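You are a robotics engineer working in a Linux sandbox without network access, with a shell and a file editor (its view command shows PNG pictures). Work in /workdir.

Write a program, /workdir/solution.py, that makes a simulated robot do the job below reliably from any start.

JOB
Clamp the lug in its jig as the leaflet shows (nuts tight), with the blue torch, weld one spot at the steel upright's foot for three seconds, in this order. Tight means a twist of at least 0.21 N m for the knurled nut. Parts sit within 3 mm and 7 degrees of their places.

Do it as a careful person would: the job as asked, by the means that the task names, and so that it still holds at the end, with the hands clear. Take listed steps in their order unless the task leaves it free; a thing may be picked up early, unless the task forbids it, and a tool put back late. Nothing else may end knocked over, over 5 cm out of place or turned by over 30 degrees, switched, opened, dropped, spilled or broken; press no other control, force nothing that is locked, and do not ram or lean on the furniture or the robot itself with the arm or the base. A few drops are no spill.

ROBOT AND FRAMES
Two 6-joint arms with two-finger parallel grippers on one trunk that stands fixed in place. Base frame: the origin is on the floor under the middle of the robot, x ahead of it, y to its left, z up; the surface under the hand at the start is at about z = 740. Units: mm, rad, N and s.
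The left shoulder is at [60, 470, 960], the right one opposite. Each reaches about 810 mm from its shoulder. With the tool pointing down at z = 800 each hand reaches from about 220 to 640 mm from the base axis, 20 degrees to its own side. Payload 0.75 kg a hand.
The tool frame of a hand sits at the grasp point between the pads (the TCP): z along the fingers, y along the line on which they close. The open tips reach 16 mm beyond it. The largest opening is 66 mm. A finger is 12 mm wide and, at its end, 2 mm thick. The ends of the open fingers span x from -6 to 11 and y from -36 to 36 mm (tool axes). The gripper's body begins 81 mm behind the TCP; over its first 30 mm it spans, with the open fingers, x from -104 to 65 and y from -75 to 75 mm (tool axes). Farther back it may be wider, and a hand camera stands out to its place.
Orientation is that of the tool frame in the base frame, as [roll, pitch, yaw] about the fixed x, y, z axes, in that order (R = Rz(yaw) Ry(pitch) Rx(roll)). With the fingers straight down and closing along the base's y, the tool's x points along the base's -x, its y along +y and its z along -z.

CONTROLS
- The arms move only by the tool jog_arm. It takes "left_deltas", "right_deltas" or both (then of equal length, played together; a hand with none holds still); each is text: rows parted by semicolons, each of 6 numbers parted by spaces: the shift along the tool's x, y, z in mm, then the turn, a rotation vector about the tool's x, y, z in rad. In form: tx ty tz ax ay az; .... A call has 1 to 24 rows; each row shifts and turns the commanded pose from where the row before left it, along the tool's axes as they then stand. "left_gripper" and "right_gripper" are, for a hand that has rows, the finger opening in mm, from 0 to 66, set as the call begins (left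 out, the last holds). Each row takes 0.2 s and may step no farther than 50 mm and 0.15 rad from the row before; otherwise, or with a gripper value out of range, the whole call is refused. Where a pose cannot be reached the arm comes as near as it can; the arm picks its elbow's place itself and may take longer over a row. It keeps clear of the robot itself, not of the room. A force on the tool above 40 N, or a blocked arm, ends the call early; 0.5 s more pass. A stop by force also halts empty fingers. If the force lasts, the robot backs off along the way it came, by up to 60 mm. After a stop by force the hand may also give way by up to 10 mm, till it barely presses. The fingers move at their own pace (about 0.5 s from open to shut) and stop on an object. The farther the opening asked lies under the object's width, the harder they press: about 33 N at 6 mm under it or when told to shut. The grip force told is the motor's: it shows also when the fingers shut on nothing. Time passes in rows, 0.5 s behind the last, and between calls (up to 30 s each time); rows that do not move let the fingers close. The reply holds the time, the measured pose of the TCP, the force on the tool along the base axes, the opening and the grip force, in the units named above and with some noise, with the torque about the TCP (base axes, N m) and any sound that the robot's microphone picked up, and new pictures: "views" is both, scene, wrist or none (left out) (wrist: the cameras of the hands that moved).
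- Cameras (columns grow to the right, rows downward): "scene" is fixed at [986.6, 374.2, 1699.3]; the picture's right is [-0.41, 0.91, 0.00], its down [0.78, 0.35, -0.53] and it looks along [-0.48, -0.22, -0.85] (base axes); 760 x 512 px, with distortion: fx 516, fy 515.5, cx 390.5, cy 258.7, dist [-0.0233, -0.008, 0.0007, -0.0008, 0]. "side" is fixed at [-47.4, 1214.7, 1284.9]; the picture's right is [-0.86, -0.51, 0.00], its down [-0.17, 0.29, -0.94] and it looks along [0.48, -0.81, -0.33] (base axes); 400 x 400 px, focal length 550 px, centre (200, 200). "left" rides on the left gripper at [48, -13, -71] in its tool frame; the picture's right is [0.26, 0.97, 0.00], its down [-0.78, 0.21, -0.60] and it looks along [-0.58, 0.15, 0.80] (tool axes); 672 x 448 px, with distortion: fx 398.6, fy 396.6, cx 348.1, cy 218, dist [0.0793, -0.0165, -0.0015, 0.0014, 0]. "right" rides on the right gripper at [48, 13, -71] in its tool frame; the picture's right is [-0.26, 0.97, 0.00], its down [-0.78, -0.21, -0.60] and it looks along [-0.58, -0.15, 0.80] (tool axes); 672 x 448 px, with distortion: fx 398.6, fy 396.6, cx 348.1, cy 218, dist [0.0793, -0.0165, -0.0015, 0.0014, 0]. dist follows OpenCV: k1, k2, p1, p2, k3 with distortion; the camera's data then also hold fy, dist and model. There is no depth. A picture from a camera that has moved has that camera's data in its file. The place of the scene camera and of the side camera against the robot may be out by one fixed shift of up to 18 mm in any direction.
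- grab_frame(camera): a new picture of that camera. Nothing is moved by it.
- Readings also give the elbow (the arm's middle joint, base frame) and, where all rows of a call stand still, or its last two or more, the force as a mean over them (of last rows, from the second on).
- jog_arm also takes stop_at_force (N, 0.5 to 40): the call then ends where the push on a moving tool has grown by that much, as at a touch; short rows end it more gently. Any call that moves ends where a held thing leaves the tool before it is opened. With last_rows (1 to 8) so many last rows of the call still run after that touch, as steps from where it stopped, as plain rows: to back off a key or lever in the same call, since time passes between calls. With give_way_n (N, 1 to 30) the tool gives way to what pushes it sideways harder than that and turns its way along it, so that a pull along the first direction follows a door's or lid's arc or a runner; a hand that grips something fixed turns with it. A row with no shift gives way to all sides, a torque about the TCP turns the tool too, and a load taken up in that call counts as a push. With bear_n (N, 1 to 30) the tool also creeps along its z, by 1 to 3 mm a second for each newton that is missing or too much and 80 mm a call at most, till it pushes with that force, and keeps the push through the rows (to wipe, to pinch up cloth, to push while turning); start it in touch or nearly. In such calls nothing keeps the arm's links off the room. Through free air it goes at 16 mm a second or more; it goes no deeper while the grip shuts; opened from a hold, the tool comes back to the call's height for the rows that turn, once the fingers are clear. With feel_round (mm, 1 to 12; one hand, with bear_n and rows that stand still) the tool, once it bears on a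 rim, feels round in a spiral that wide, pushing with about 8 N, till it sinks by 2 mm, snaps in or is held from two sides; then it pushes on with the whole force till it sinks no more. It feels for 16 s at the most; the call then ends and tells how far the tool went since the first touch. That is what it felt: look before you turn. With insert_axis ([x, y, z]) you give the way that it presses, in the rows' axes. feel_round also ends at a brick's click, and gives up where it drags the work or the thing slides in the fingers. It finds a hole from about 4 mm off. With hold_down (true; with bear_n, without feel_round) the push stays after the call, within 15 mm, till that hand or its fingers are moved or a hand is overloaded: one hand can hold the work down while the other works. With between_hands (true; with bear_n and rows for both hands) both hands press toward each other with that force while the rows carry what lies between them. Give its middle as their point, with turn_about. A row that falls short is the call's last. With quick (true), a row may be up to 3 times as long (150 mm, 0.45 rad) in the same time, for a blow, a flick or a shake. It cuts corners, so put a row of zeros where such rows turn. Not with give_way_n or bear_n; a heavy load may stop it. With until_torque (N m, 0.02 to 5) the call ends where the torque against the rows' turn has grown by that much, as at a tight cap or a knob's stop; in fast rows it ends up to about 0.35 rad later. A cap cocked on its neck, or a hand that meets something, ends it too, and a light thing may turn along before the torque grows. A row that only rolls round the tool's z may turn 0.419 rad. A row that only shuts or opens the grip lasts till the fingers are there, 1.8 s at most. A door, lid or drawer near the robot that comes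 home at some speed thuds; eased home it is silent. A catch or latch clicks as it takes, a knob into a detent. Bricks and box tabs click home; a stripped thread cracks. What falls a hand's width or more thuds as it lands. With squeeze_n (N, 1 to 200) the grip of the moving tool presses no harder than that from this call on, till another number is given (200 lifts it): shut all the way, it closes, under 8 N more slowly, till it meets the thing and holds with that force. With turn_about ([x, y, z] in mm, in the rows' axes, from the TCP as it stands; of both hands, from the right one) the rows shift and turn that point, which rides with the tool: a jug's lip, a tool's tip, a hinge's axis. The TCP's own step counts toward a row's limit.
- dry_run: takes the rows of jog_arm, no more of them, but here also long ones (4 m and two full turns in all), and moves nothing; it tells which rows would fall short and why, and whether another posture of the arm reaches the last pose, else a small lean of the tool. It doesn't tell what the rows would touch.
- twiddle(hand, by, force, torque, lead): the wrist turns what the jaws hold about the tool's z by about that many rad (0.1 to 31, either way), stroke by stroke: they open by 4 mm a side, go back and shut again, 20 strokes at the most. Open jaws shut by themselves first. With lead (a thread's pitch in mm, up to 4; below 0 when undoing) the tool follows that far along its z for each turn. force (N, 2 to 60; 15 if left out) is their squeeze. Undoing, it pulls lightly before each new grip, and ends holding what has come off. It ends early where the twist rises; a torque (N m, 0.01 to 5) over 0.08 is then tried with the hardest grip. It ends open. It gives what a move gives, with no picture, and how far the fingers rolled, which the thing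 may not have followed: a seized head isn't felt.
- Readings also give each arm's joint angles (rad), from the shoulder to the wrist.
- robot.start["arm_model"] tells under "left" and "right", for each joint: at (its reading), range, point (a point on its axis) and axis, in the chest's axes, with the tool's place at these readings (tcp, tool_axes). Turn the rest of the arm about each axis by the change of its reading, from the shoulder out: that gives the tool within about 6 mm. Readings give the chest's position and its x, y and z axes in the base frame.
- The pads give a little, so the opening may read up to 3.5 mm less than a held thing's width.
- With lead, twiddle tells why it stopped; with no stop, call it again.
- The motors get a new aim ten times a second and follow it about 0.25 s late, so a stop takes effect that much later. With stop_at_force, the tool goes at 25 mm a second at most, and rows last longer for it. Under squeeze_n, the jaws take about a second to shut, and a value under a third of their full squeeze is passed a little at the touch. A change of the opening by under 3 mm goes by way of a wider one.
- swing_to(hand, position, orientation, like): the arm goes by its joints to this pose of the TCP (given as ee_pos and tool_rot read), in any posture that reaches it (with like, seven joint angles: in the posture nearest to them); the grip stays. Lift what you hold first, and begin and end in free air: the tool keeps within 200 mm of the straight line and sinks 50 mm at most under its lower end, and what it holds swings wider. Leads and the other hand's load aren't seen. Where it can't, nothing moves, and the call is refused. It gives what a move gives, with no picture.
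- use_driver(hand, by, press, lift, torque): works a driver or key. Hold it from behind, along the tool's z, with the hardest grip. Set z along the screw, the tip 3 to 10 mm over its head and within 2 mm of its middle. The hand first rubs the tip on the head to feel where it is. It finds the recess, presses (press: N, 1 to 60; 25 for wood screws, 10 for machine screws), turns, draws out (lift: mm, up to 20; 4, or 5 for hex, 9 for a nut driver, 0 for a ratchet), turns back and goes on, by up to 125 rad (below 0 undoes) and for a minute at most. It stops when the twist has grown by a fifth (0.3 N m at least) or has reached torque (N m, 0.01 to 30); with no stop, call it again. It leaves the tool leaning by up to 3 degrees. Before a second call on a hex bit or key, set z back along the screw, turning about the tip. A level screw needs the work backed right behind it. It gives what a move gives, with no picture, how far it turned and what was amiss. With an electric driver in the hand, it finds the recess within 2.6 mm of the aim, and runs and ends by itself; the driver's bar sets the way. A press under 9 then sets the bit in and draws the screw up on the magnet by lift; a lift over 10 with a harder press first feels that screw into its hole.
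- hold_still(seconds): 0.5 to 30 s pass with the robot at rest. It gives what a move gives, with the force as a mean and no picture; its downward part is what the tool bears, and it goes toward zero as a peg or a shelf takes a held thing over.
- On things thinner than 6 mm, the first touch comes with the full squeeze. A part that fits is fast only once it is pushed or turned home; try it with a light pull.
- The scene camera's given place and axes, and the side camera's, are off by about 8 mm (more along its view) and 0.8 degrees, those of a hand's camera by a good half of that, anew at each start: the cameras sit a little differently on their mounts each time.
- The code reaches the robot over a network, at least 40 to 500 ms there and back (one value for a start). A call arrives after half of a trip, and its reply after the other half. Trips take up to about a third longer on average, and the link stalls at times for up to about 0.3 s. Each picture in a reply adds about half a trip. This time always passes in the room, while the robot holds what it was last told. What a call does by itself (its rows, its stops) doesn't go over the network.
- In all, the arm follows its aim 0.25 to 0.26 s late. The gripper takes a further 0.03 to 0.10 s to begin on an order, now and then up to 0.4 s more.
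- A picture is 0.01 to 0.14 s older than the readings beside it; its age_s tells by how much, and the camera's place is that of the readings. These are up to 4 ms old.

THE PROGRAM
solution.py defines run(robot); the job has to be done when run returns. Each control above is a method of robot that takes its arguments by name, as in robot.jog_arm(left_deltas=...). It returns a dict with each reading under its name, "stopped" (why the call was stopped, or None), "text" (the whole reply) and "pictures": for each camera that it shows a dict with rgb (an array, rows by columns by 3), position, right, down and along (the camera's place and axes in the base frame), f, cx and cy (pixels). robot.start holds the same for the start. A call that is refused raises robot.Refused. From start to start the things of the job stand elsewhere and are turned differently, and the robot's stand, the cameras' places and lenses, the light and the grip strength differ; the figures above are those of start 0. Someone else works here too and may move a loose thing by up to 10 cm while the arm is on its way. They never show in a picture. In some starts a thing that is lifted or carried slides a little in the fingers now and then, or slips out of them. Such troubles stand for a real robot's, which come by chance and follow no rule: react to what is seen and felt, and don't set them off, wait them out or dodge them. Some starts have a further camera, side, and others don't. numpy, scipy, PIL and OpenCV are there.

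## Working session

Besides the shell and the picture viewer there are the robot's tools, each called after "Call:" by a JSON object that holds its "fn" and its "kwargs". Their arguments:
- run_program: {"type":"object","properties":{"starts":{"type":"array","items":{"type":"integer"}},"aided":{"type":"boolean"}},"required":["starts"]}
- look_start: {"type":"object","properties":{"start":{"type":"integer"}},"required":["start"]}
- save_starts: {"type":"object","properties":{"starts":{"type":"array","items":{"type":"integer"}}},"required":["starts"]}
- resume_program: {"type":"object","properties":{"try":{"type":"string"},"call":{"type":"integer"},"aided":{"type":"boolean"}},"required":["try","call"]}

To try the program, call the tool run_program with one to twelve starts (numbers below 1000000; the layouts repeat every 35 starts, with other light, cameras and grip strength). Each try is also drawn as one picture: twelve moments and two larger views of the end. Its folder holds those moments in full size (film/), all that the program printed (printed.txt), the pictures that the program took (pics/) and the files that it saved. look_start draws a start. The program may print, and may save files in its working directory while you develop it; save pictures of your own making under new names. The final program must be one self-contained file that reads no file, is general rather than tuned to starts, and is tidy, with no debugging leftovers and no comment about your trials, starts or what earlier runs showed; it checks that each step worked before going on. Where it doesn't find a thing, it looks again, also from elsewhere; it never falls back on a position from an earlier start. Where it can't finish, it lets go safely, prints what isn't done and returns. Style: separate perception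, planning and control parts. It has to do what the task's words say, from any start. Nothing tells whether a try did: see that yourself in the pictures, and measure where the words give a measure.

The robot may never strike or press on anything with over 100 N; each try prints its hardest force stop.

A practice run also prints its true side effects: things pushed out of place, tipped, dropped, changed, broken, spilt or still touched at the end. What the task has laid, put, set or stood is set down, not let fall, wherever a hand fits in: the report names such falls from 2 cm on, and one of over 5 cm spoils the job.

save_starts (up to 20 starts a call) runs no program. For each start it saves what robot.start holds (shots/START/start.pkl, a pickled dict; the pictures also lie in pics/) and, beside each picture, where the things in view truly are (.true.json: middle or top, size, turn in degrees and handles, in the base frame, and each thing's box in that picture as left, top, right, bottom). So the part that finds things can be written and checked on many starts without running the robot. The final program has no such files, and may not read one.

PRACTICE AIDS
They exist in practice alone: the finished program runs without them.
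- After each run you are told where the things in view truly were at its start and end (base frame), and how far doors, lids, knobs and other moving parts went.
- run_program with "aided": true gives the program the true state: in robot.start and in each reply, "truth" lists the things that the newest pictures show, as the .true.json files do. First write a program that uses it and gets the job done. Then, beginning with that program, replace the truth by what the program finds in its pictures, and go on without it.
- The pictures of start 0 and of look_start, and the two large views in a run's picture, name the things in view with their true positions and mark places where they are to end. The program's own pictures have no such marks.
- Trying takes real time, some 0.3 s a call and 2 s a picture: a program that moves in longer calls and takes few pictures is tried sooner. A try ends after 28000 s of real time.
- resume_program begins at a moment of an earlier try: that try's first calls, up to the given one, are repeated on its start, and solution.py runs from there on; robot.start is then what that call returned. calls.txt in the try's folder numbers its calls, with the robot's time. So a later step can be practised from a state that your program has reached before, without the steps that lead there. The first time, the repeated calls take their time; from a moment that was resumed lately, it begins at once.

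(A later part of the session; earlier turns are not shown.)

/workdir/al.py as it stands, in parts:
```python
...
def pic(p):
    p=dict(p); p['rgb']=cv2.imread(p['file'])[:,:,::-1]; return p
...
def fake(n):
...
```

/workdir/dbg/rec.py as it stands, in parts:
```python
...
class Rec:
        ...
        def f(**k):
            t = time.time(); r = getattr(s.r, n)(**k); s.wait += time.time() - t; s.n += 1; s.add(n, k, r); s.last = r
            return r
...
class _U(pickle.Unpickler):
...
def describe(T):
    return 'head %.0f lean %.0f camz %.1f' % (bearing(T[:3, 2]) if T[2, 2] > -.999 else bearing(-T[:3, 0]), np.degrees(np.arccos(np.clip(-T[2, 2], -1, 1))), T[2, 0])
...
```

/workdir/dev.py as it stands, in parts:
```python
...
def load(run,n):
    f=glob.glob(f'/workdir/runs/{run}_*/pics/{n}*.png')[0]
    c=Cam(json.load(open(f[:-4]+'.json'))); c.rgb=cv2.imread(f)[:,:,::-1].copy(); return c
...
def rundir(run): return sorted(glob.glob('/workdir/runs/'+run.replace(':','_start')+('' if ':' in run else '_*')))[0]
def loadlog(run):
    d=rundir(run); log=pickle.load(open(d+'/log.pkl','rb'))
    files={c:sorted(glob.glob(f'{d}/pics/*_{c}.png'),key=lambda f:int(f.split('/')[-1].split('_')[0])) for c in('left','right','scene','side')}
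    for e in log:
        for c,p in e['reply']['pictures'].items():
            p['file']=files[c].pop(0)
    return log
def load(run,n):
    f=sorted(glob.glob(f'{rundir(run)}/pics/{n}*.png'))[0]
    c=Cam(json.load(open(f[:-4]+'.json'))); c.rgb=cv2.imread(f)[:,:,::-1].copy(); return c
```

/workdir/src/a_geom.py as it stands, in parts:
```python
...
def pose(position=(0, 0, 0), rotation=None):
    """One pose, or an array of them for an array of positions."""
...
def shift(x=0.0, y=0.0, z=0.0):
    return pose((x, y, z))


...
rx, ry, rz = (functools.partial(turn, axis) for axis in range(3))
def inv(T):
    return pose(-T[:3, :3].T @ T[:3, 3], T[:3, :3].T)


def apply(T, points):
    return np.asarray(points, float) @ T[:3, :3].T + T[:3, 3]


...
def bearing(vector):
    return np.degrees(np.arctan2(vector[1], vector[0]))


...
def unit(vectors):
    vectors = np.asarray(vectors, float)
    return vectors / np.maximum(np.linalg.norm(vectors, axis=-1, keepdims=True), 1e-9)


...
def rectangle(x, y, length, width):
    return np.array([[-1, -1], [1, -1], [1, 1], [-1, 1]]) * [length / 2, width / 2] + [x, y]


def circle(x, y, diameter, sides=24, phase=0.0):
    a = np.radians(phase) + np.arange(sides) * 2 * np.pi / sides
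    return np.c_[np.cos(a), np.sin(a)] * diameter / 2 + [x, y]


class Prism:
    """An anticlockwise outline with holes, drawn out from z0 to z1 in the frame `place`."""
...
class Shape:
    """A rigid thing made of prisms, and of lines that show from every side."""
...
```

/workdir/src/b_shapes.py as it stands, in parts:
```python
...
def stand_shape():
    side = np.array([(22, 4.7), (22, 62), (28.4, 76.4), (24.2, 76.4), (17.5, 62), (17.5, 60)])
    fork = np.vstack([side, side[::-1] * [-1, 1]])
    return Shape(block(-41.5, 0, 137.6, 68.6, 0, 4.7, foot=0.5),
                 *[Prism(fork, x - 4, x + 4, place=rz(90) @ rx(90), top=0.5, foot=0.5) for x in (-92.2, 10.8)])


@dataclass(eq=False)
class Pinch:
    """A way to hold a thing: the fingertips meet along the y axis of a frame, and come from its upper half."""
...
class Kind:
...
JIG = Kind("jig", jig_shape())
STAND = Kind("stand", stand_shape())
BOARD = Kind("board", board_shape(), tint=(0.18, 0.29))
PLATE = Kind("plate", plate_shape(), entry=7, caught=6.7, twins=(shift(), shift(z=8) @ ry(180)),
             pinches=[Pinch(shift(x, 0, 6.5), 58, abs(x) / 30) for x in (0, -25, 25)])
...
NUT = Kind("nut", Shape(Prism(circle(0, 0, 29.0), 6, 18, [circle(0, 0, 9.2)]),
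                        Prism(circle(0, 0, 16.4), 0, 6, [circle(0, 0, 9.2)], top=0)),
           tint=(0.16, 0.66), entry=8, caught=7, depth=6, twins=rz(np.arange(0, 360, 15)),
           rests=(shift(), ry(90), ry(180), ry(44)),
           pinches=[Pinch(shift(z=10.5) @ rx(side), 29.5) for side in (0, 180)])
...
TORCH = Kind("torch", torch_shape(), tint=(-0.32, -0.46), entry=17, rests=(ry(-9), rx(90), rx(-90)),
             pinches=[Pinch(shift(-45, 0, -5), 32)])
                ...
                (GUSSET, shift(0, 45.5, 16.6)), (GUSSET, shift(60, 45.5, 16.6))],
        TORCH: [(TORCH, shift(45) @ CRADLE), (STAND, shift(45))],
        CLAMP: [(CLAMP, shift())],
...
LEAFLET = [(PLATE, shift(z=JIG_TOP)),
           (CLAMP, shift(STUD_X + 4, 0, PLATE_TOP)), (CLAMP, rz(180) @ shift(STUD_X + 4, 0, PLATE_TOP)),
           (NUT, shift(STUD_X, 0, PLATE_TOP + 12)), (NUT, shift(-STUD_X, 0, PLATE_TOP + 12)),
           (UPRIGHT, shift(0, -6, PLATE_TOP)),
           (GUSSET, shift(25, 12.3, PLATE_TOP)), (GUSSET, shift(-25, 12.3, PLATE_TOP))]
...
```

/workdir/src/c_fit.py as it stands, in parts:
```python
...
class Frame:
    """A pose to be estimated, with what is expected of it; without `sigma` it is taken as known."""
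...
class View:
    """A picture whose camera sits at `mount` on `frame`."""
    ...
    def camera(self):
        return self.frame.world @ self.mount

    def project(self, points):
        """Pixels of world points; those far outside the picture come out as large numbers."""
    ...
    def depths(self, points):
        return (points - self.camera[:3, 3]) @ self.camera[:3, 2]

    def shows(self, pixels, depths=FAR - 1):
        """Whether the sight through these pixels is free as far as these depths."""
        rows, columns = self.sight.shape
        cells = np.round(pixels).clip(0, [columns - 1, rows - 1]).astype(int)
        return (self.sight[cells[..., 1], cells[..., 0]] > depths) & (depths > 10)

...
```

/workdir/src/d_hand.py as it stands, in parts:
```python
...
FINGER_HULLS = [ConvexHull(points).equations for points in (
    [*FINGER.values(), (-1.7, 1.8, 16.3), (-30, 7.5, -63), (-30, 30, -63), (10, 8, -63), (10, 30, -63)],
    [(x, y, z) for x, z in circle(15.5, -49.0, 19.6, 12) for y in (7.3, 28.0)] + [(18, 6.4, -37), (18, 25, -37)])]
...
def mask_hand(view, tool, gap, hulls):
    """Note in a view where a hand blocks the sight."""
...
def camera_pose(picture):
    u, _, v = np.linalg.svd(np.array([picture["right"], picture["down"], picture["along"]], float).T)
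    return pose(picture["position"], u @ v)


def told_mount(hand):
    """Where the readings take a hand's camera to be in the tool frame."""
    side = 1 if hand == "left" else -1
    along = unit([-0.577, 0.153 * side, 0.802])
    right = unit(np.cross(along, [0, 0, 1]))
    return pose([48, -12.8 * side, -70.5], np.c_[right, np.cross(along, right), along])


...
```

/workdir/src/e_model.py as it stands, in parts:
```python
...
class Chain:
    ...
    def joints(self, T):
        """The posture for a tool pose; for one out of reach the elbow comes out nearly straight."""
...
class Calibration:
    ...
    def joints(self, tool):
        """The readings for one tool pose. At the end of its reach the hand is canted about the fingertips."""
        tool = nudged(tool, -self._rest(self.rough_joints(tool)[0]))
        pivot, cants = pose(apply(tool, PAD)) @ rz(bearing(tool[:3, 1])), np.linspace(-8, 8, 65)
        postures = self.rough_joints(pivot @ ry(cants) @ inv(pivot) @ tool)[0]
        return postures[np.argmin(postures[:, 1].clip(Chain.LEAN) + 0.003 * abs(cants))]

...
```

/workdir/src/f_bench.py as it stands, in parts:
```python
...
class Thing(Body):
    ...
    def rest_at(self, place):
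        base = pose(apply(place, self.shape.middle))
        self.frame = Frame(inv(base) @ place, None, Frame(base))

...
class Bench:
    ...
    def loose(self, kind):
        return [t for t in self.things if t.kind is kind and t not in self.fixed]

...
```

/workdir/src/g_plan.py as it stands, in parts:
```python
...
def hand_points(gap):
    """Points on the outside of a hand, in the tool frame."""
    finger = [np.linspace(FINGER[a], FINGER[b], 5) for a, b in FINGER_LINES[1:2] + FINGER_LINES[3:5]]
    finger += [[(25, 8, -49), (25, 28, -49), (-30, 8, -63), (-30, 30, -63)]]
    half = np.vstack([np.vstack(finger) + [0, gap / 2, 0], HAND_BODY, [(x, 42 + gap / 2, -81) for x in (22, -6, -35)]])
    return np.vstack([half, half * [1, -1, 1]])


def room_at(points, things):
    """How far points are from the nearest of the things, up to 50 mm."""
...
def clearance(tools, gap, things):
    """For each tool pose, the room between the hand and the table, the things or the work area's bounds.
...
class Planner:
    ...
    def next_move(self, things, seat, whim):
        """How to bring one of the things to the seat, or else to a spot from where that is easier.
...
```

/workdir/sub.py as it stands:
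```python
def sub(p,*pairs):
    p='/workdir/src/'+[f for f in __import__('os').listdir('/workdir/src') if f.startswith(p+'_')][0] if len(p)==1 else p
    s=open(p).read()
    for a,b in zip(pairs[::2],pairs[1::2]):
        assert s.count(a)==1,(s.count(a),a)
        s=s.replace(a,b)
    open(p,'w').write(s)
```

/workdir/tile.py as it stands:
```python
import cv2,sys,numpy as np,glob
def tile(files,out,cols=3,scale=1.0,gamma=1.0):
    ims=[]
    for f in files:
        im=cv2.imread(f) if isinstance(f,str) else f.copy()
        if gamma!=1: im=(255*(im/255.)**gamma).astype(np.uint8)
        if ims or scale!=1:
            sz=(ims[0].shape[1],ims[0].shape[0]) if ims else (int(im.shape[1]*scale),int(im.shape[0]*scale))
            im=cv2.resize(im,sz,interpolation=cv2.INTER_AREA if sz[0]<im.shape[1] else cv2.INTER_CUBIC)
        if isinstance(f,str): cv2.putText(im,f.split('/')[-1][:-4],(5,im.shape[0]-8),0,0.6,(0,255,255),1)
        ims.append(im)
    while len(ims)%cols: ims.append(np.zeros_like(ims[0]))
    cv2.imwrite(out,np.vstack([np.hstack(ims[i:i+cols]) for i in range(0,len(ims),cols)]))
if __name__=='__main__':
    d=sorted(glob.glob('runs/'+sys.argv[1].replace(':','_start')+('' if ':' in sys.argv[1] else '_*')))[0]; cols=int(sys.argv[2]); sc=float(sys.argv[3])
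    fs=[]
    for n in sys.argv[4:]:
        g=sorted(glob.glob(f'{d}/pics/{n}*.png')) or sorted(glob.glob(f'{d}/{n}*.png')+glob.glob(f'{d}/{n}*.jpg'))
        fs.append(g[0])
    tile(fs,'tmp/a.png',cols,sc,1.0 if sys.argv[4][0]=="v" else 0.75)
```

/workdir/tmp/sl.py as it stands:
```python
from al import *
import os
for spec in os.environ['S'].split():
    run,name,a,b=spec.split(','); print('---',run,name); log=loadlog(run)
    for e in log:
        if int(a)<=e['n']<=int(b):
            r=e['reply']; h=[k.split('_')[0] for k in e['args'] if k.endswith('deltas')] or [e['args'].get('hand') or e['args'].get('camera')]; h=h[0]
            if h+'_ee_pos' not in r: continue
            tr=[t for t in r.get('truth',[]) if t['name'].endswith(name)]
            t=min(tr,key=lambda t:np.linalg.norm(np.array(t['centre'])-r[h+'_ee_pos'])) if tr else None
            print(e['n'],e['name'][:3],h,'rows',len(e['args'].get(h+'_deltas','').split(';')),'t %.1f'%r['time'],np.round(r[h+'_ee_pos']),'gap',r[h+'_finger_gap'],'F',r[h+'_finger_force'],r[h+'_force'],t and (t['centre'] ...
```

```bash
cd /workdir; W=170 ./pr 033:1055 495 517 | grep -v watch;  W=170 ./pr 033:1062 505 523| grep -v watch;  W=170 ./pr 033:1071 398 420| grep -v watch; S="033:1055,torch,503,517" python3 - < tmp/sl.py | cut -c1-150; S="033:1071,torch,401,421" python3 - < tmp/sl.py | cut -c1-150
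```

```text
497 stroke 200 at 0.00 gap 28.9 twist [0.07 0.35 0.41 0.36] grip 32.0 TRUE [73. 0. 49.] 148.0 0
== checkpoint step3 call 501 t=1296
501 MOVE nut right final 2.5 pinch 0 head -172 lean 28 camz 0.5 -> head 15 lean 28 camz 0.5
503 locate nut [-130.31 -483.5 -2.12 0.06 0.08 -157.02] moved [-1.67 0.77 -1.38 0.08 -0.06 -0.] 0.74 105 0.74 105 TRUE [-129. -483. 9.] 22.0 0
505 locate nut [-130.44 -483.69 -3.04 -0.02 -0. -157.02] moved [-0.13 -0.19 -0.92 -0.07 0.05 -0.] 0.72 142 0.72 142 TRUE [-129. -483. 9.] 22.0 0
515 gripped 28.3 [0.33 1.13 0.42 0.11 0.25 -0.28]
== checkpoint taken call 516 t=1333
507 MOVE nut right final 2.5 pinch 0 head 171 lean 28 camz 0.5 -> head 75 lean 28 camz 0.5
510 locate nut [-130.17 -451.51 -1.91 0.05 -0.1 141.33] moved [-3.49 -0.2 0.01 0.08 -0.02 -0.] 0.75 103 0.75 103 TRUE [-130. -451. 9.] 110.0 0
512 locate nut [-130.28 -451.61 -2.66 0.05 0.06 141.33] moved [-0.11 -0.1 -0.76 -0.11 0.04 0.] 0.72 137 0.72 137 TRUE [-130. -451. 9.] 110.0 0
398 MOVE nut right final 2.5 pinch 0 head 146 lean 28 camz 0.5 -> head 30 lean 28 camz 0.5
401 locate nut [-11.04 -480.2 -4.25 0.1 0.07 -123.78] moved [-0.83 0.68 -2.87 0.06 -0.05 0.] 0.72 106 0.72 106 TRUE [-7. -479. 9.] -109.0 0
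403 locate nut [-11.15 -479.96 -3.66 -0. 0.06 -123.78] moved [-0.11 0.24 0.6 -0.05 0.07 0.] 0.70 154 0.70 154 TRUE [-7. -479. 9.] -109.0 0
416 gripped 28.3 [1.12 0.04 0.46 0.04 0.17 0.13]
== checkpoint taken call 417 t=1125
419 TROUBLE the right arm was held up
== checkpoint trouble call 419 t=1141
--- 033:1055 torch
504 jog right rows 7 t 1147.0 [ 392. -510.  789.] gap 66.0 F 0.0 [0.7, -0.5, 1.8] ([515.0, -311.0, 796.0], -90.0, 0) 
506 jog right rows 5 t 1149.5 [ 388. -510.  779.] gap 43.0 F 0.0 [1.7, 1.4, 5.2] ([515.0, -311.0, 797.0], -90.0, 0) 
507 jog right rows 10 t 1152.3 [ 384. -512.  773.] gap 43.0 F 0.0 [2.0, -0.2, 5.6] ([520.0, -312.0, 807.0], -93.0, 7) 
508 jog right rows 3 t 1153.7 [ 383. -512.  772.] gap 43.0 F 0.2 [3.7, -0.6, 4.2] ([521.0, -312.0, 808.0], -94.0, 7) 
509 jog right rows 6 t 1155.8 [ 377. -513.  761.] gap 43.0 F 0.0 [2.1, 0.9, 6.6] ([528.0, -317.0, 824.0], -99.0, 17) 
510 jog right rows 5 t 1157.6 [ 377. -513.  758.] gap 43.0 F 0.1 [3.2, -0.2, 7.7] ([529.0, -318.0, 827.0], -100.0, 20) 
511 jog right rows 4 t 1159.2 [ 374. -513.  757.] gap 43.0 F 0.1 [5.7, -0.9, 5.7] ([532.0, -320.0, 829.0], -102.0, 21) 
512 jog right rows 3 t 1160.6 [ 379. -514.  762.] gap 43.0 F 0.0 [-1.0, -1.7, 2.7] ([528.0, -317.0, 819.0], -99.0, 15) 
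513 jog right rows 7 t 1162.9 [ 376. -513.  759.] gap 43.0 F 0.0 [4.3, -3.3, 6.6] ([530.0, -319.0, 824.0], -101.0, 18) 
514 jog right rows 3 t 1164.3 [ 375. -513.  758.] gap 43.0 F 0.0 [3.7, -2.8, 6.6] ([531.0, -320.0, 825.0], -101.0, 19) 
515 jog right rows 2 t 1165.7 [ 375. -514.  758.] gap 28.3 F 31.8 [1.0, -1.9, 8.1] ([532.0, -320.0, 826.0], -102.0, 19) 
516 jog right rows 9 t 1168.3 [ 370. -512.  778.] gap 28.3 F 31.5 [5.4, -2.1, -3.7] ([533.0, -317.0, 810.0], -102.0, 9) 
517 jog right rows 24 t 1173.9 [ 471. -242.  894.] gap 28.3 F 31.7 [-5.0, -3.7, -0.4] ([533.0, -317.0, 810.0], -102.0, 9) 
--- 033:1071 torch
402 jog right rows 7 t 860.3 [ 463. -474.  791.] gap 65.6 F 0.0 [-0.1, -1.4, 1.5] ([465.0, -261.0, 796.0], -90.0, 0) 
404 jog right rows 5 t 862.6 [ 461. -471.  782.] gap 43.8 F 0.1 [2.6, -0.8, 2.9] ([466.0, -263.0, 796.0], -91.0, 0) 
405 jog right rows 11 t 865.6 [ 458. -470.  776.] gap 43.7 F 0.6 [4.9, -2.2, 4.3] ([466.0, -263.0, 798.0], -91.0, 1) 
406 jog right rows 6 t 867.5 [ 456. -469.  775.] gap 43.5 F 0.3 [4.1, -3.0, 5.3] ([467.0, -263.0, 798.0], -92.0, 1) 
407 jog right rows 4 t 869.1 [ 455. -469.  775.] gap 43.8 F 0.2 [6.6, -3.2, 4.0] ([467.0, -263.0, 799.0], -92.0, 2) 
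408 jog right rows 4 t 870.6 [ 456. -470.  775.] gap 43.5 F 0.0 [-1.3, -2.5, 4.0] ([467.0, -263.0, 799.0], -92.0, 2) 
409 jog right rows 4 t 872.1 [ 456. -469.  777.] gap 43.5 F 0.2 [9.1, -4.8, -1.5] ([467.0, -263.0, 799.0], -92.0, 3) 
410 jog right rows 5 t 873.8 [ 454. -469.  774.] gap 43.5 F 0.1 [5.1, -4.7, 4.4] ([467.0, -263.0, 799.0], -92.0, 2) 
411 jog right rows 6 t 875.8 [ 444. -456.  761.] gap 43.5 F 0.0 [1.0, -0.1, 1.0] ([482.0, -263.0, 810.0], -100.0, 10) 
412 jog right rows 10 t 878.5 [ 447. -456.  760.] gap 43.7 F 0.2 [-0.6, 0.2, -1.1] ([482.0, -264.0, 810.0], -101.0, 10) 
413 jog right rows 9 t 881.0 [ 448. -460.  760.] gap 43.5 F 0.0 [1.2, -0.1, -1.7] ([482.0, -264.0, 810.0], -100.0, 9) 
414 jog right rows 4 t 882.5 [ 447. -462.  758.] gap 43.5 F 0.1 [2.7, -0.5, -3.2] ([482.0, -264.0, 810.0], -100.0, 9) 
415 jog right rows 4 t 884.0 [ 450. -464.  760.] gap 43.5 F 0.1 [-1.3, 0.1, -1.7] ([482.0, -264.0, 810.0], -100.0, 9) 
416 jog right rows 2 t 885.4 [ 450. -464.  761.] gap 28.3 F 30.5 [0.2, 0.9, -0.6] ([480.0, -263.0, 809.0], -99.0, 12) 
417 jog right rows 9 t 887.9 [ 447. -464.  781.] gap 28.3 F 31.1 [6.1, -1.4, -5.3] ([476.0, -262.0, 810.0], -99.0, 12) 
418 jog right rows 24 t 893.5 [ 477. -263.  906.] gap 28.3 F 30.8 [-9.1, -3.4, -2.4] ([319.0, -332.0, 797.0], 13.0, 56) 
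419 jog right rows 24 t 899.0 [377.  -5. 867.] gap 28.3 F 31.1 [2.9, -2.9, -4.6] ([442.0, -180.0, 826.0], 103.0, 93) 
420 swi left rows 1 t 900.1 [309. 469. 974.] gap 65.9 F 0.0 [-3.8, 0.9, -0.5] ([442.0, -180.0, 825.0], 103.0, 93) 
421 swi right rows 1 t 901.1 [385. -13. 863.] gap 28.3 F 30.8 [3.5, 0.0, -5.2] ([445.0, -191.0, 823.0], 102.0, 94) 
```

```bash
cd /workdir; cat >> al.py <<'E'
def view_at(run,n,job=None,log=None):
    log=log or loadlog(run)
    if job is None:
        fs=sorted(glob.glob(rundir(run)+'/state_*')); f=[f for f in fs if int(f.split('state_')[1][:4])>=n]; job=_U(open((f or fs[-1:])[0],'rb')).load()
    e=[e for e in log if e['n']==n and e['reply']['pictures']][0]; (h,p),=e['reply']['pictures'].items(); p=pic(p); arm=job.arms[h=='right']
    arm.q=arm.chain.joints(camera_pose(p)@inv(told_mount(h))); v=View(p,Frame(arm.tool),arm.mount)
    gap=[x['reply'][h+'_finger_gap'] for x in log if x['n']<=n and h+'_finger_gap' in x['reply']][-1]
    mask_hand(v,arm.tool,gap,FINGER_HULLS); return v
E
cat > tmp/x.py <<'E'
from al import *
from scipy.interpolate import CubicSpline
P=np.array([(21,-423,76),(24,-480,68),(40,-540,42),(75,-580,16),(108,-588,8),(150,-565,5),(170,-500,5),(160,-400,5),(155,-300,5),(209,-248,5)],float)
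C=CubicSpline(np.arange(len(P)),P)(np.linspace(0,len(P)-1,90))
ims=[]
for run in ('033:1062','033:1071','033:1055'):
    log=loadlog(run); c=[]
    for e in log:
        if 'right' in e['reply']['pictures'] and (0<e['n']<40 or e['n'] in (510,401,503)):
            v=view_at(run,e['n'],log=log); c.append((v.shows(v.project(C[:50]),v.depths(C[:50])).mean(),e['n'],v))
    for s,n,v in sorted(c,key=lambda x:-x[0])[:2]:
        print(run,n,s,v.camera[:3,3])
        im=(255*(v.rgb[:,:,::-1]/255.)**0.7).astype(np.uint8).copy()
        for p in v.project(C): cv2.circle(im,tuple(np.round(p).astype(int).tolist()),1,(0,255,0),-1)
        ims.append(im)
tile(ims,'tmp/a.png',3,0.75)
E
python3 - < tmp/x.py
```

```text
033:1062 21 0.22 [ -25.22 -417.54  328.52]
033:1062 5 0.0 [-76.96 -50.65 372.26]
033:1071 401 0.92 [  31.93 -485.16  200.32]
033:1071 19 0.08 [ -17.73 -418.    328.43]
033:1055 19 0.14 [ -18.8  -418.3   329.02]
033:1055 17 0.02 [ -14.48 -200.26  333.39]
```

View /workdir/tmp/a.png

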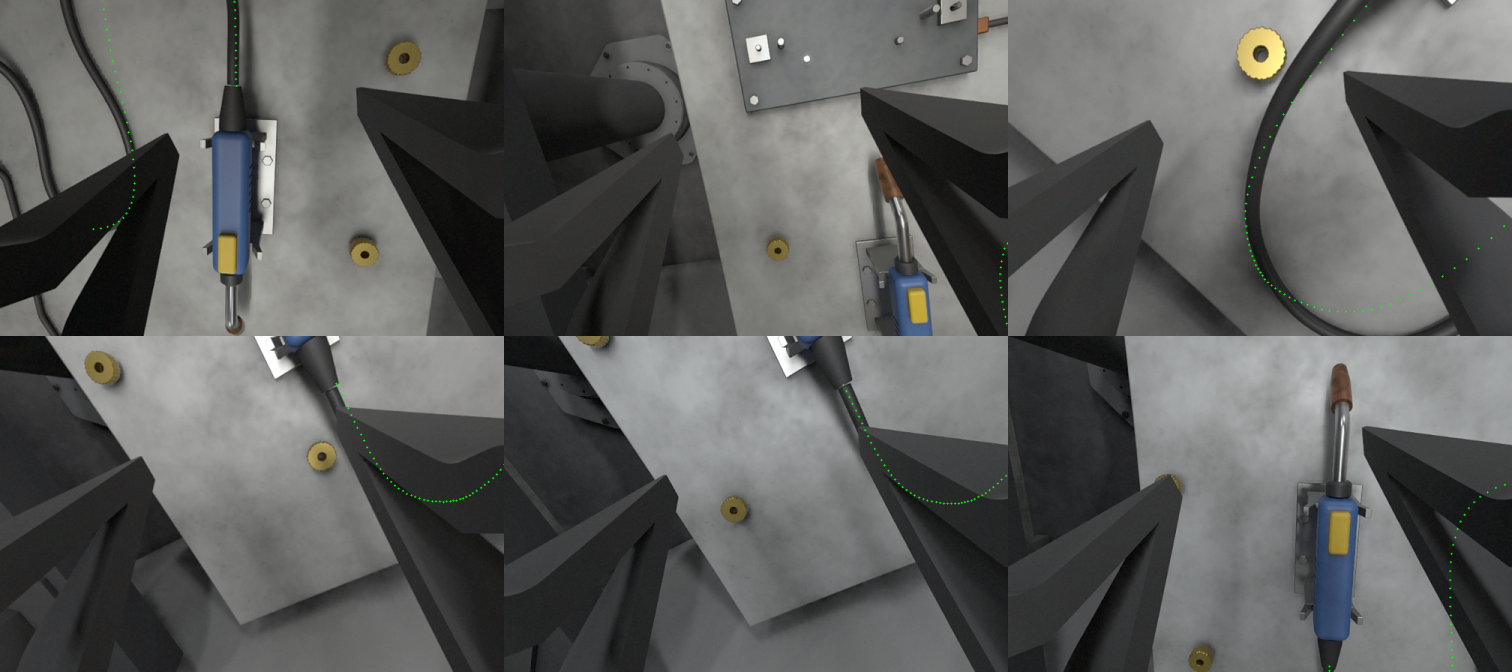

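```bash
cd /workdir; cat src/a_geom.py
```

```text
"""Clamps the lug in its jig and tacks the upright's foot.

The world's origin lies on the table under the middle of the jig, with x along the jig and away from the robot.
"""
import contextlib
import functools
import itertools
from dataclasses import dataclass

import cv2
import numpy as np
from scipy.linalg import block_diag, cho_factor, cho_solve
from scipy.spatial import ConvexHull
from scipy.spatial.transform import Rotation

CHANCE = np.random.default_rng(0)


# ======================================================================================
# Geometry: poses are 4 x 4 matrices, lengths are in mm
# ======================================================================================

def pose(position=(0, 0, 0), rotation=None):
    """One pose, or an array of them for an array of positions."""
    T = np.zeros(np.shape(position)[:-1] + (4, 4)) + np.eye(4)
    T[..., :3, 3] = position
    if rotation is not None:
        T[..., :3, :3] = rotation
    return T


def shift(x=0.0, y=0.0, z=0.0):
    return pose((x, y, z))


def turns(axis, angles):
    """Rotation matrices about the x (0), y (1) or z (2) axis, for one angle in rad or an array of them."""
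    i, j = (axis + 1) % 3, (axis + 2) % 3
    R = np.zeros(np.shape(angles) + (3, 3))
    R[..., axis, axis] = 1
    R[..., i, i] = R[..., j, j] = np.cos(angles)
    R[..., j, i] = np.sin(angles)
    R[..., i, j] = -R[..., j, i]
    return R


def turn(axis, degrees):
    return pose(np.zeros(np.shape(degrees) + (3,)), turns(axis, np.radians(degrees)))


rx, ry, rz = (functools.partial(turn, axis) for axis in range(3))


def inv(T):
    return pose(-T[:3, :3].T @ T[:3, 3], T[:3, :3].T)


def apply(T, points):
    return np.asarray(points, float) @ T[:3, :3].T + T[:3, 3]


def apply_each(poses, points):
    return points @ np.swapaxes(poses[..., :3, :3], -1, -2) + poses[..., None, :3, 3]


def to_step(T):
    """A pose as six numbers: its shift and its rotation vector."""
    return np.r_[T[:3, 3], Rotation.from_matrix(T[:3, :3]).as_rotvec()]


def from_step(step):
    step = np.asarray(step, float)
    return pose(step[..., :3], Rotation.from_rotvec(step[..., 3:]).as_matrix())


def apart(A, B):
    """The distance (mm) and the angle (degrees) between two poses."""
    step = to_step(inv(A) @ B)
    return np.linalg.norm(step[:3]), np.degrees(np.linalg.norm(step[3:]))


def bearing(vector):
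    return np.degrees(np.arctan2(vector[1], vector[0]))


def wrap(degrees):
    return (degrees + 180.0) % 360.0 - 180.0


def unit(vectors):
    vectors = np.asarray(vectors, float)
    return vectors / np.maximum(np.linalg.norm(vectors, axis=-1, keepdims=True), 1e-9)


def spread(mm, degrees):
    """Six standard deviations of a pose; each argument is one number or three."""
    return np.r_[np.ones(3) * mm, np.radians(np.ones(3) * degrees)]


def rectangle(x, y, length, width):
    return np.array([[-1, -1], [1, -1], [1, 1], [-1, 1]]) * [length / 2, width / 2] + [x, y]


def circle(x, y, diameter, sides=24, phase=0.0):
    a = np.radians(phase) + np.arange(sides) * 2 * np.pi / sides
    return np.c_[np.cos(a), np.sin(a)] * diameter / 2 + [x, y]


class Prism:
    """An anticlockwise outline with holes, drawn out from z0 to z1 in the frame `place`."""

    CELL = 0.25

    def __init__(self, outline, z0, z1, holes=(), place=np.eye(4), top=1.0, foot=1.0, sides=1.0):
        self.rings = [np.asarray(outline, float)] + [np.asarray(h, float)[::-1] for h in holes]
        self.place, self.hull = place, ConvexHull(self.rings[0]).equations
        self.trust = (top, foot, sides)
        self.low = np.r_[self.rings[0].min(0), z0]
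        self.high = np.r_[self.rings[0].max(0), z1]
        size = np.ceil((self.high - self.low)[1::-1] / self.CELL).astype(int) + 1
        filled = np.zeros(size, np.uint8)
        cv2.fillPoly(filled, [np.round((r - self.low[:2]) / self.CELL).astype(np.int32) for r in self.rings], 1)
        self.filled = cv2.erode(filled, np.ones((3, 3), np.uint8), borderValue=0) > 0

    def edges(self):
        """Rows of: start, end, the two faces' normals, whether it is only a contour, and its weight."""
        rows, up = [], np.array([0.0, 0.0, 1.0])
        top, foot, sides = self.trust
        for ring in self.rings:
            corners = np.c_[ring, np.zeros(len(ring))]
            normals = np.cross(unit(np.roll(corners, -1, 0) - corners), up)
            for a, b, n, before in zip(corners, np.roll(corners, -1, 0), normals, np.roll(normals, 1, 0)):
                low, high = up * self.low[2], up * self.high[2]
                rows.append(np.r_[a + high, b + high, n, up, 0, top])
                rows.append(np.r_[a + low, b + low, n, -up, 0, foot])
                rows.append(np.r_[a + low, a + high, n, before, n @ before > 0.95, sides])
        rows = np.array([row for row in rows if row[13] > 0]).reshape(-1, 14)
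        for k in range(0, 12, 3):
            rows[:, k:k + 3] = rows[:, k:k + 3] @ self.place[:3, :3].T + self.place[:3, 3] * (k < 6)
        return rows

    def holds(self, points):
        """Which points (in the prism's own frame) lie in its material."""
        inside = np.all((points > self.low + 0.1) & (points < self.high - 0.1), axis=-1)
        cells = np.round((points[inside][:, :2] - self.low[:2]) / self.CELL).astype(int)
        inside[inside] = self.filled[cells[:, 1], cells[:, 0]]
        return inside

    def distance(self, points):
        """About how far points (in the prism's own frame) lie outside the prism's hull."""
        aside = (points[:, :2] @ self.hull[:, :2].T + self.hull[:, 2]).max(1)
        beyond = np.maximum(self.low[2] - points[:, 2], points[:, 2] - self.high[2])
        return np.hypot(aside.clip(0), beyond.clip(0)) + np.maximum(aside, beyond).clip(None, 0)

    def hides(self, eye, points):
        """Which points the prism hides from the eye."""
        back = inv(self.place)
        eye, points = apply(back, eye), apply(back, points)
        ways = eye - points + 1e-9
        a, b = (self.low - points) / ways, (self.high - points) / ways
        first, last = np.minimum(a, b).max(1).clip(0), np.maximum(a, b).min(1).clip(None, 1)
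        hidden = last > first + 1e-4
        if hidden.any():
            t = first[hidden, None] + (last - first)[hidden, None] * np.linspace(0.03, 0.97, 14)
            hidden[hidden] = self.holds(points[hidden, None] + t[..., None] * ways[hidden, None]).any(1)
        return hidden


class Shape:
    """A rigid thing made of prisms, and of lines that show from every side."""

    def __init__(self, *prisms, lines=()):
        self.prisms = prisms
        self.edges = np.vstack([p.edges() for p in prisms] + [np.r_[a, b, 0, 0, 1, 0, 0, -1, 0, 1] for a, b in lines])
        self.corners = np.unique(self.edges[:, :6].reshape(-1, 3), axis=0)
        self.corners = self.corners[ConvexHull(self.corners).vertices]
        self.size = np.linalg.norm(self.corners, axis=1).max()
        self.middle = (self.corners.min(0) + self.corners.max(0)) / 2
        self.radius = np.linalg.norm(self.corners - self.middle, axis=1).max()

    def resting(self, attitude):
        """The pose with this attitude in which the shape touches the table, with its middle over the origin."""
        return shift(*-apply(attitude, self.middle)[:2], -apply(attitude, self.corners)[:, 2].min()) @ attitude
```

```bash
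cd /workdir; cat > tmp/x.py <<'E'
from sub import sub
sub('b','''@dataclass(eq=False)
class Pinch''','''def hose_shape():
    """The room that the hose takes where it hangs from the torch in its stand to the table; it isn't looked for."""
    path = np.array([(83, 0, 76), (26, -2, 66), (-32, -18, 40), (-72, -52, 16), (-84, -88, 8)])
    return Shape(*[Prism(rectangle(0, 0, 28, 18), -4, np.linalg.norm(way) + 4, top=0, foot=0, sides=1e-6,
                         place=pose(start) @ rz(bearing(way)) @ ry(np.degrees(np.arccos(unit(way)[2]))))
                   for start, way in zip(path, np.diff(path, axis=0))])


@dataclass(eq=False)
class Pinch''','''STAND = Kind("stand", stand_shape())
''','''STAND = Kind("stand", stand_shape())
HOSE = Kind("hose", hose_shape())
''','(STAND, shift(45))]','(STAND, shift(45)), (HOSE, shift(-180))]')
from al import *
for n in range(35):
    b,P,J=fake(n); out=[]
    for kind,seat in LEAFLET[:3]:
        t=b.loose(kind)[0]; t.rest_at(seat); b.fixed.append(t)
    if min(t.place[1,3] for t in b.loose(NUT))>-340: continue
    for kind,seat in LEAFLET[3:5]:
        try:
            for att in range(3):
                m=P.next_move(b.loose(kind),seat,0); T=m.thing.place@m.grasp
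                out.append('%s %s cost %.1f room %.0f%s'%(m.thing.place[:2,3].round(),describe(T),m.cost,clearance(T,44,b.loose(HOSE)+b.loose(TORCH)+b.loose(STAND)) if 0 else room_at(apply(T,hand_points(44)),b.loose(HOSE)+b.loose(TORCH)+b.loose(STAND)).min(),'' if m.final else ' >')); m.thing.rest_at(m.goal)
                if m.final: b.fixed.append(m.thing); break
        except Trouble: out.append('FAIL')
    print(n,' | '.join(out))
E
python3 - < tmp/x.py; W=150 ./pr 033:1056 700 740 | grep -v watch | tail -12;  W=150 ./pr 033:1063 655 675| grep -v watch;  W=150 ./pr 033:1062 640 650| grep -v watch
```

```text
0 [ -71. -189.] head -50 lean 41 camz 0.7 cost 3.0 room 50 | [ -96. -475.] head -101 lean 28 camz 0.5 cost 2.5 room 29
1 [-114. -295.] head -74 lean 35 camz 0.6 cost 2.5 room 50 | [ -37. -440.] head -58 lean 35 camz 0.6 cost 2.5 room 13
3 [-144. -150.] head -73 lean 35 camz 0.6 cost 2.5 room 50 | [-139. -382.] head -77 lean 35 camz 0.6 cost 2.5 room 50
4 [-149. -232.] head 93 lean 35 camz 0.6 cost 2.5 room 50 | [ -74. -410.] head 60 lean 35 camz 0.6 cost 2.5 room 37
5 [-159. -262.] head 110 lean 35 camz 0.6 cost 2.5 room 50 | [-129. -483.] head -113 lean 35 camz 0.6 cost 2.5 room 43
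6 [-160. -336.] head -67 lean 41 camz 0.7 cost 3.0 room 50 | [ -90. -485.] head -103 lean 28 camz 0.5 cost 2.5 room 21
7 [-124. -297.] head 77 lean 35 camz 0.6 cost 2.5 room 50 | [-115. -372.] head -112 lean 35 camz 0.6 cost 2.5 room 28
10 [-152. -325.] head 76 lean 35 camz 0.6 cost 2.5 room 50 | [-138. -463.] head -113 lean 35 camz 0.6 cost 2.5 room 50
11 [ -29. -190.] head -69 lean 35 camz 0.6 cost 2.5 room 6 | [-111. -398.] head 58 lean 35 camz 0.6 cost 2.5 room 50
12 [-116. -246.] head 89 lean 55 camz -0.8 cost 5.7 room 50 | [-130. -451.] head -70 lean 28 camz 0.5 cost 2.5 room 50
13 [-122. -268.] head 85 lean 28 camz 0.5 cost 2.5 room 50 | [-146. -359.] head 90 lean 35 camz 0.6 cost 2.4 room 50
15 [-121. -152.] head -58 lean 28 camz 0.5 cost 2.5 room 50 | [-147. -474.] head -119 lean 35 camz 0.6 cost 2.4 room 46
18 [-128. -372.] head -114 lean 35 camz 0.6 cost 2.5 room 39 | [   8. -467.] head 3 lean 20 camz 0.3 cost 3.6 room 6
19 [-129. -326.] head 60 lean 41 camz 0.7 cost 2.7 room 50 | [ -39. -510.] head -67 lean 35 camz 0.6 cost 2.4 room 13
20 [-109. -376.] head -109 lean 35 camz 0.6 cost 2.6 room 25 | [ -75. -473.] head -97 lean 28 camz 0.5 cost 2.5 room 13
21 [-161. -299.] head 111 lean 35 camz 0.6 cost 2.6 room 50 | [  -7. -479.] head -34 lean 41 camz 0.7 cost 2.7 room 9
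22 [-116. -256.] head 89 lean 35 camz 0.6 cost 2.6 room 47 | [-137. -360.] head -128 lean 28 camz 0.5 cost 2.5 room 24
23 [ -88. -150.] head -54 lean 35 camz 0.6 cost 2.6 room 50 | [ -72. -359.] head -92 lean 28 camz 0.5 cost 2.5 room 9
24 [-136. -195.] head 106 lean 28 camz 0.5 cost 2.5 room 46 | [ -71. -404.] head -91 lean 35 camz 0.6 cost 2.4 room 10
29 [ -56. -280.] head -51 lean 55 camz -0.8 cost 5.7 room 23 | [ -43. -492.] head -60 lean 28 camz 0.5 cost 2.5 room 15
30 [ -69. -395.] head 54 lean 35 camz 0.6 cost 2.5 room 33 | [  91. -450.] head -92 lean 10 camz 0.2 cost 2.6 room 8
31 [ -45. -161.] head -35 lean 28 camz 0.5 cost 2.5 room 40 | [-118. -408.] head -108 lean 35 camz 0.6 cost 2.4 room 29
32 [ -75. -390.] head -79 lean 55 camz -0.8 cost 5.7 room 28 | [-142. -513.] head 159 lean 28 camz 0.5 cost 2.5 room 17
33 [-130. -293.] head -124 lean 41 camz 0.7 cost 3.0 room 23 | [ -78. -466.] head -95 lean 28 camz 0.5 cost 2.5 room 13
701 stroke 8 at 0.72 gap 28.8 twist [0.07] grip 6.6 TRUE [-73. 0. 50.] 16.0 0
708 stroke 8 at 0.20 gap 28.9 twist [0.05] grip 7.2 TRUE [-73. 0. 49.] -134.0 0
719 stroke 8 at 0.00 gap 23.4 twist [0.4] grip 7.5 TRUE [-73. 0. 49.] 155.0 0
721 TROUBLE the fingers slipped off the nut
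== checkpoint trouble call 721 t=2016
734 choose nut [-73.66 0. 37.94 1.56 0.24 122.74] [0.74 102, 0.80 98, 0.69 114] [6. 6.1 5.9 6. 6. 6.1 5.9 5.9 3.1 2.9 2.9] TRUE [-73. 0. 49.] 155.0 0
== checkpoint recovered call 734 t=2068
== checkpoint on_stud call 734 t=2068
734 STROKES left 26 head -36 lean 0 camz -0.0 head 174 lean 0 camz -0.0
738 nut [-72.99 -0.38 38.91 0.11 1.15 0.] slip [0. 0. 0. 0. 0. 0.] TRUE [-73. 0. 49.] 155.0 0
658 stroke 8 at 0.00 gap 28.7 twist [0.14] grip 6.6 TRUE [-73. 0. 49.] 148.0 0
663 stroke 8 at 0.00 gap 29.6 twist [0.19] grip 8.1 TRUE [-73. 0. 49.] 68.0 0
669 stroke 8 at 0.00 gap 13.6 twist [0.04] grip 5.6 TRUE [-73. 0. 49.] 63.0 0
671 TROUBLE the fingers slipped off the nut
== checkpoint trouble call 671 t=1723
642 stroke 8 at 0.67 gap 28.9 twist [0.08] grip 6.0 TRUE [-73. 0. 49.] 50.0 0
646 STOP left stopped in row 13 (left hand): the held thing left the tool; the commanded pose is now the measured one []
647 stroke 8 at 0.21 gap 29.2 twist [-0.01] grip 8.9 TRUE [-73. 0. 49.] -67.0 0
```

```bash
cd /workdir; W=170 ./pr 033:1062 735 830 | grep -vE "watch|SINK" | grep -vE "^[0-9]+ +(upright|gusset) " ; W=170 ./pr 033:1062 955 975 | grep -vE "watch|SINK";  W=130 ./pr 033:1079 215 345 | grep -E "MOVE|SINK|TROUBLE|gripped|SET"; S="033:1062,upright,746,753" python3 - < tmp/sl.py | cut -c1-150
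```

```text
736 stroke 200 at 0.00 gap 28.5 twist [0.26 0.12 0.3 0.56] grip 32.1 TRUE [-73. 0. 49.] -68.0 0
== checkpoint step4 call 740 t=1888
740 MOVE upright left final 2.9 pinch 0 head 23 lean 49 camz 0.8 -> head -0 lean 49 camz 0.8
743 locate upright [16.31 492.87 15.18 -0.02 0.32 23.22] moved [-0.46 -1.46 -0.91 0.11 0.51 -0.09] 0.83 121 0.84 738 TRUE [18. 493. 45.] 23.0 0
745 locate upright [16.15 492.82 15.9 -0.02 0.48 23.21] moved [-0.16 -0.05 0.72 -0.03 0.16 -0.01] 0.81 170 0.81 779 TRUE [18. 493. 45.] 23.0 0
751 gripped 5.5 [0.43 0.63 -0.01 -0.1 0.16 0.35]
752 TROUBLE the upright slipped out of the fingers
== checkpoint trouble call 752 t=1924
765 choose upright [16.07 492.22 15.79 -0.21 0.27 23.48] [0.92 153, 0.88 122, 0.78 114] [-2.1 9.2 9.2 -1.4 1. -2.6 -2.1 -1.9 -3.2 -2.5 -1.8] TRUE [17. 493. 45.] 23.0 0
== checkpoint recovered call 765 t=1959
765 MOVE upright left final 3.0 pinch 0 head 23 lean 49 camz 0.8 -> head 0 lean 49 camz 0.8
767 locate upright [16.57 492.25 14.8 -0.01 0.3 23.39] moved [0.51 0.03 -0.99 0.18 0.08 -0.09] 0.84 104 0.84 104 TRUE [17. 493. 45.] 23.0 0
769 locate upright [17.02 492.55 14.63 0.02 0.34 23.44] moved [0.45 0.3 -0.17 0.02 0.04 0.05] 0.85 148 0.85 148 TRUE [17. 493. 45.] 23.0 0
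778 gripped 5.5 [-0.06 -0.28 -0.2 0.14 -0.22 0.02]
== checkpoint taken call 779 t=2008
957 gusset [25.09 12.73 27.86 -0.04 -0.22 0.52] slip [0. 0. 0. 0. 0. 0.] TRUE [25. 13. 42.] 0.0 0
957 SET gusset True 0.84 179 [0.09 0.43 -0.14 -0.04 -0.22 0.52]
== checkpoint step6 call 958 t=2671
958 MOVE gusset left final 4.1 pinch 0 head -157 lean 20 camz -0.3 -> head -90 lean 20 camz -0.3
961 locate gusset [38.91 439.88 16.73 -0.14 0.09 -66.16] moved [0.36 0.52 0.5 -0.34 -0.25 0.14] 0.94 5 0.79 294 TRUE [40. 440. 31.] -66.0 0
961 TROUBLE the gusset has moved
== checkpoint trouble call 961 t=2685
966 choose board [-3.55 421.91 0.07 0.02 0.13 -66.05] [0.84 315] [7.8 1. 4. 1. -4.3 -2. -2.9 -2.9 -1.6 -2.9] TRUE [-2. 422. 10.] -66.0 0
973 choose gusset [38.7 440.16 15.97 0.49 -0.21 -66.] [0.87 80, 0.95 65, 0.80 73] [6.9 7. 6.8 5.2 2.1 5.2 1.2 6. 2. 1. 4.4] TRUE [40. 440. 31.] -66.0 0
== checkpoint recovered call 973 t=2732
973 MOVE gusset left final 3.6 pinch 0 head -156 lean 20 camz -0.3 -> head -90 lean 20 camz -0.3
975 locate gusset [38.91 440.5 15.89 0.49 -0.16 -64.81] moved [0.21 0.34 -0.07 0.03 0.03 1.19] 0.89 31 0.89 31 TRUE [40. 440. 31.] -66.0 0
215 SINK [-0.96 0.15 18.63 1.19 0.17 0.07] pressed 0.5 2 q1 1.299
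218 SINK [-0.84 -0.52 17.7 1.01 0.13 0.13] pressed 0.0 3 q1 1.304
221 SINK [1.63 -0.54 17.47 0.89 -0.58 0.2] pressed 3.3 3 q1 1.311
224 SINK [1.69 -0.76 17.38 0.98 -0.22 0.29] pressed 7.4 3 q1 1.312
233 SINK [0.29 -1.76 25.33 -0.22 0.34 -0.17] pressed 0.0 0 q1 1.274
236 SINK [1.78 1.5 23.72 0.42 0.06 0.57] pressed 0.0 0 q1 1.281
239 SINK [1.41 -0.91 23.32 -0.11 0.25 0.26] pressed 0.0 0 q1 1.282
242 SINK [-1.02 -0.22 19.36 -0.09 1.46 0.49] pressed 0.0 1 q1 1.283
245 SINK [-0.37 0.36 20.01 0.1 1.26 0.62] pressed 0.6 2 q1 1.283
248 SINK [1.23 -1.07 18.66 -0.44 0.8 0.73] pressed 2.8 2 q1 1.296
251 SINK [0.73 -0.35 17.17 -0.11 1.36 0.84] pressed 1.4 3 q1 1.295
254 SINK [1.2 -1.13 17.09 0.2 1.52 0.43] pressed 7.6 3 q1 1.297
263 SINK [1.9 0.84 26.88 -0.22 -0.03 0.35] pressed 0.0 0 q1 1.268
266 SINK [0.52 -1.09 23.34 -0.57 0.8 0.1] pressed 0.0 0 q1 1.272
269 SINK [0.76 0.18 23.37 -0.24 0.84 0.33] pressed 0.0 1 q1 1.274
272 SINK [-0.57 -1.1 21.17 -0.33 1.59 0.16] pressed 0.0 2 q1 1.274
275 SINK [0.5 -1.32 22.42 -0.19 1.18 -0.02] pressed 0.0 3 q1 1.276
278 SINK [0.88 -0.81 22.2 0.03 1.15 -0.03] pressed 0.5 4 q1 1.275
281 SINK [-0.02 0.72 20.82 0.63 1.48 -0.01] pressed 0.5 5 q1 1.276
284 SINK [-0.82 1.29 18.75 0.65 1.99 0.17] pressed 2.2 5 q1 1.276
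287 SINK [0.14 0.18 17.06 -0.22 1.35 0.19] pressed 4.0 5 q1 1.285
290 SINK [0.85 -0.15 17.08 -0.17 1.17 0.14] pressed 7.5 5 q1 1.286
299 SINK [0.13 1.39 25.15 0.3 0.86 -0.14] pressed 0.0 0 q1 1.263
302 SINK [1.21 0.28 23.55 -0.6 -0.01 -0.15] pressed 0.0 0 q1 1.270
305 SINK [0.97 -0.81 23.21 -1.35 0.25 0.11] pressed 0.0 0 q1 1.270
308 SINK [-0.72 0.19 20.01 -0.97 1.04 0.27] pressed 0.0 1 q1 1.273
311 SINK [0.71 0.73 20.93 -0.53 0.8 0.23] pressed 0.9 2 q1 1.274
314 SINK [0.06 0.37 20.28 -0.85 0.94 0.29] pressed 0.3 3 q1 1.274
317 SINK [0.54 -0.5 17.24 -1.25 1.1 0.37] pressed 0.7 3 q1 1.284
320 SINK [1.38 -1.56 17.39 -1.77 0.46 0.33] pressed 7.7 3 q1 1.288
321 TROUBLE the clamp does not go down onto its place
345 MOVE clamp left final 8.5 pinch 2 head 2 lean 55 camz -0.8 -> head 0 lean 55 camz -0.8
--- 033:1062 upright
746 jog left rows 5 t 1516.3 [532. 499. 831.] gap 20.4 F 0.1 [-3.9, -0.4, 2.1] ([563.0, 513.0, 785.0], 23.0, 0) 
747 jog left rows 8 t 1518.5 [535. 501. 827.] gap 20.4 F 0.1 [-3.3, -1.1, 3.0] ([563.0, 513.0, 785.0], 23.0, 0) 
748 jog left rows 3 t 1519.9 [536. 502. 827.] gap 20.4 F 0.1 [-3.8, 0.6, 2.0] ([563.0, 513.0, 785.0], 23.0, 0) 
749 jog left rows 6 t 1521.8 [543. 508. 818.] gap 20.4 F 0.1 [-4.2, -0.6, 2.5] ([563.0, 513.0, 785.0], 23.0, 0) 
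750 jog left rows 5 t 1523.4 [546. 508. 816.] gap 20.4 F 0.0 [-3.6, 0.1, 3.1] ([563.0, 513.0, 785.0], 23.0, 0) 
751 jog left rows 2 t 1524.6 [546. 507. 816.] gap 5.5 F 32.7 [-4.2, 0.0, 1.5] ([563.0, 514.0, 785.0], 23.0, 1) 
752 jog left rows 9 t 1527.1 [548. 507. 841.] gap 0.0 F 23.3 [2.5, -0.4, -3.4] ([562.0, 513.0, 785.0], 23.0, 0) 
753 swi left rows 1 t 1527.9 [549. 506. 841.] gap 0.0 F 23.2 [0.0, -0.4, 1.1] ([562.0, 513.0, 785.0], 23.0, 0) stopped (left hand):
```

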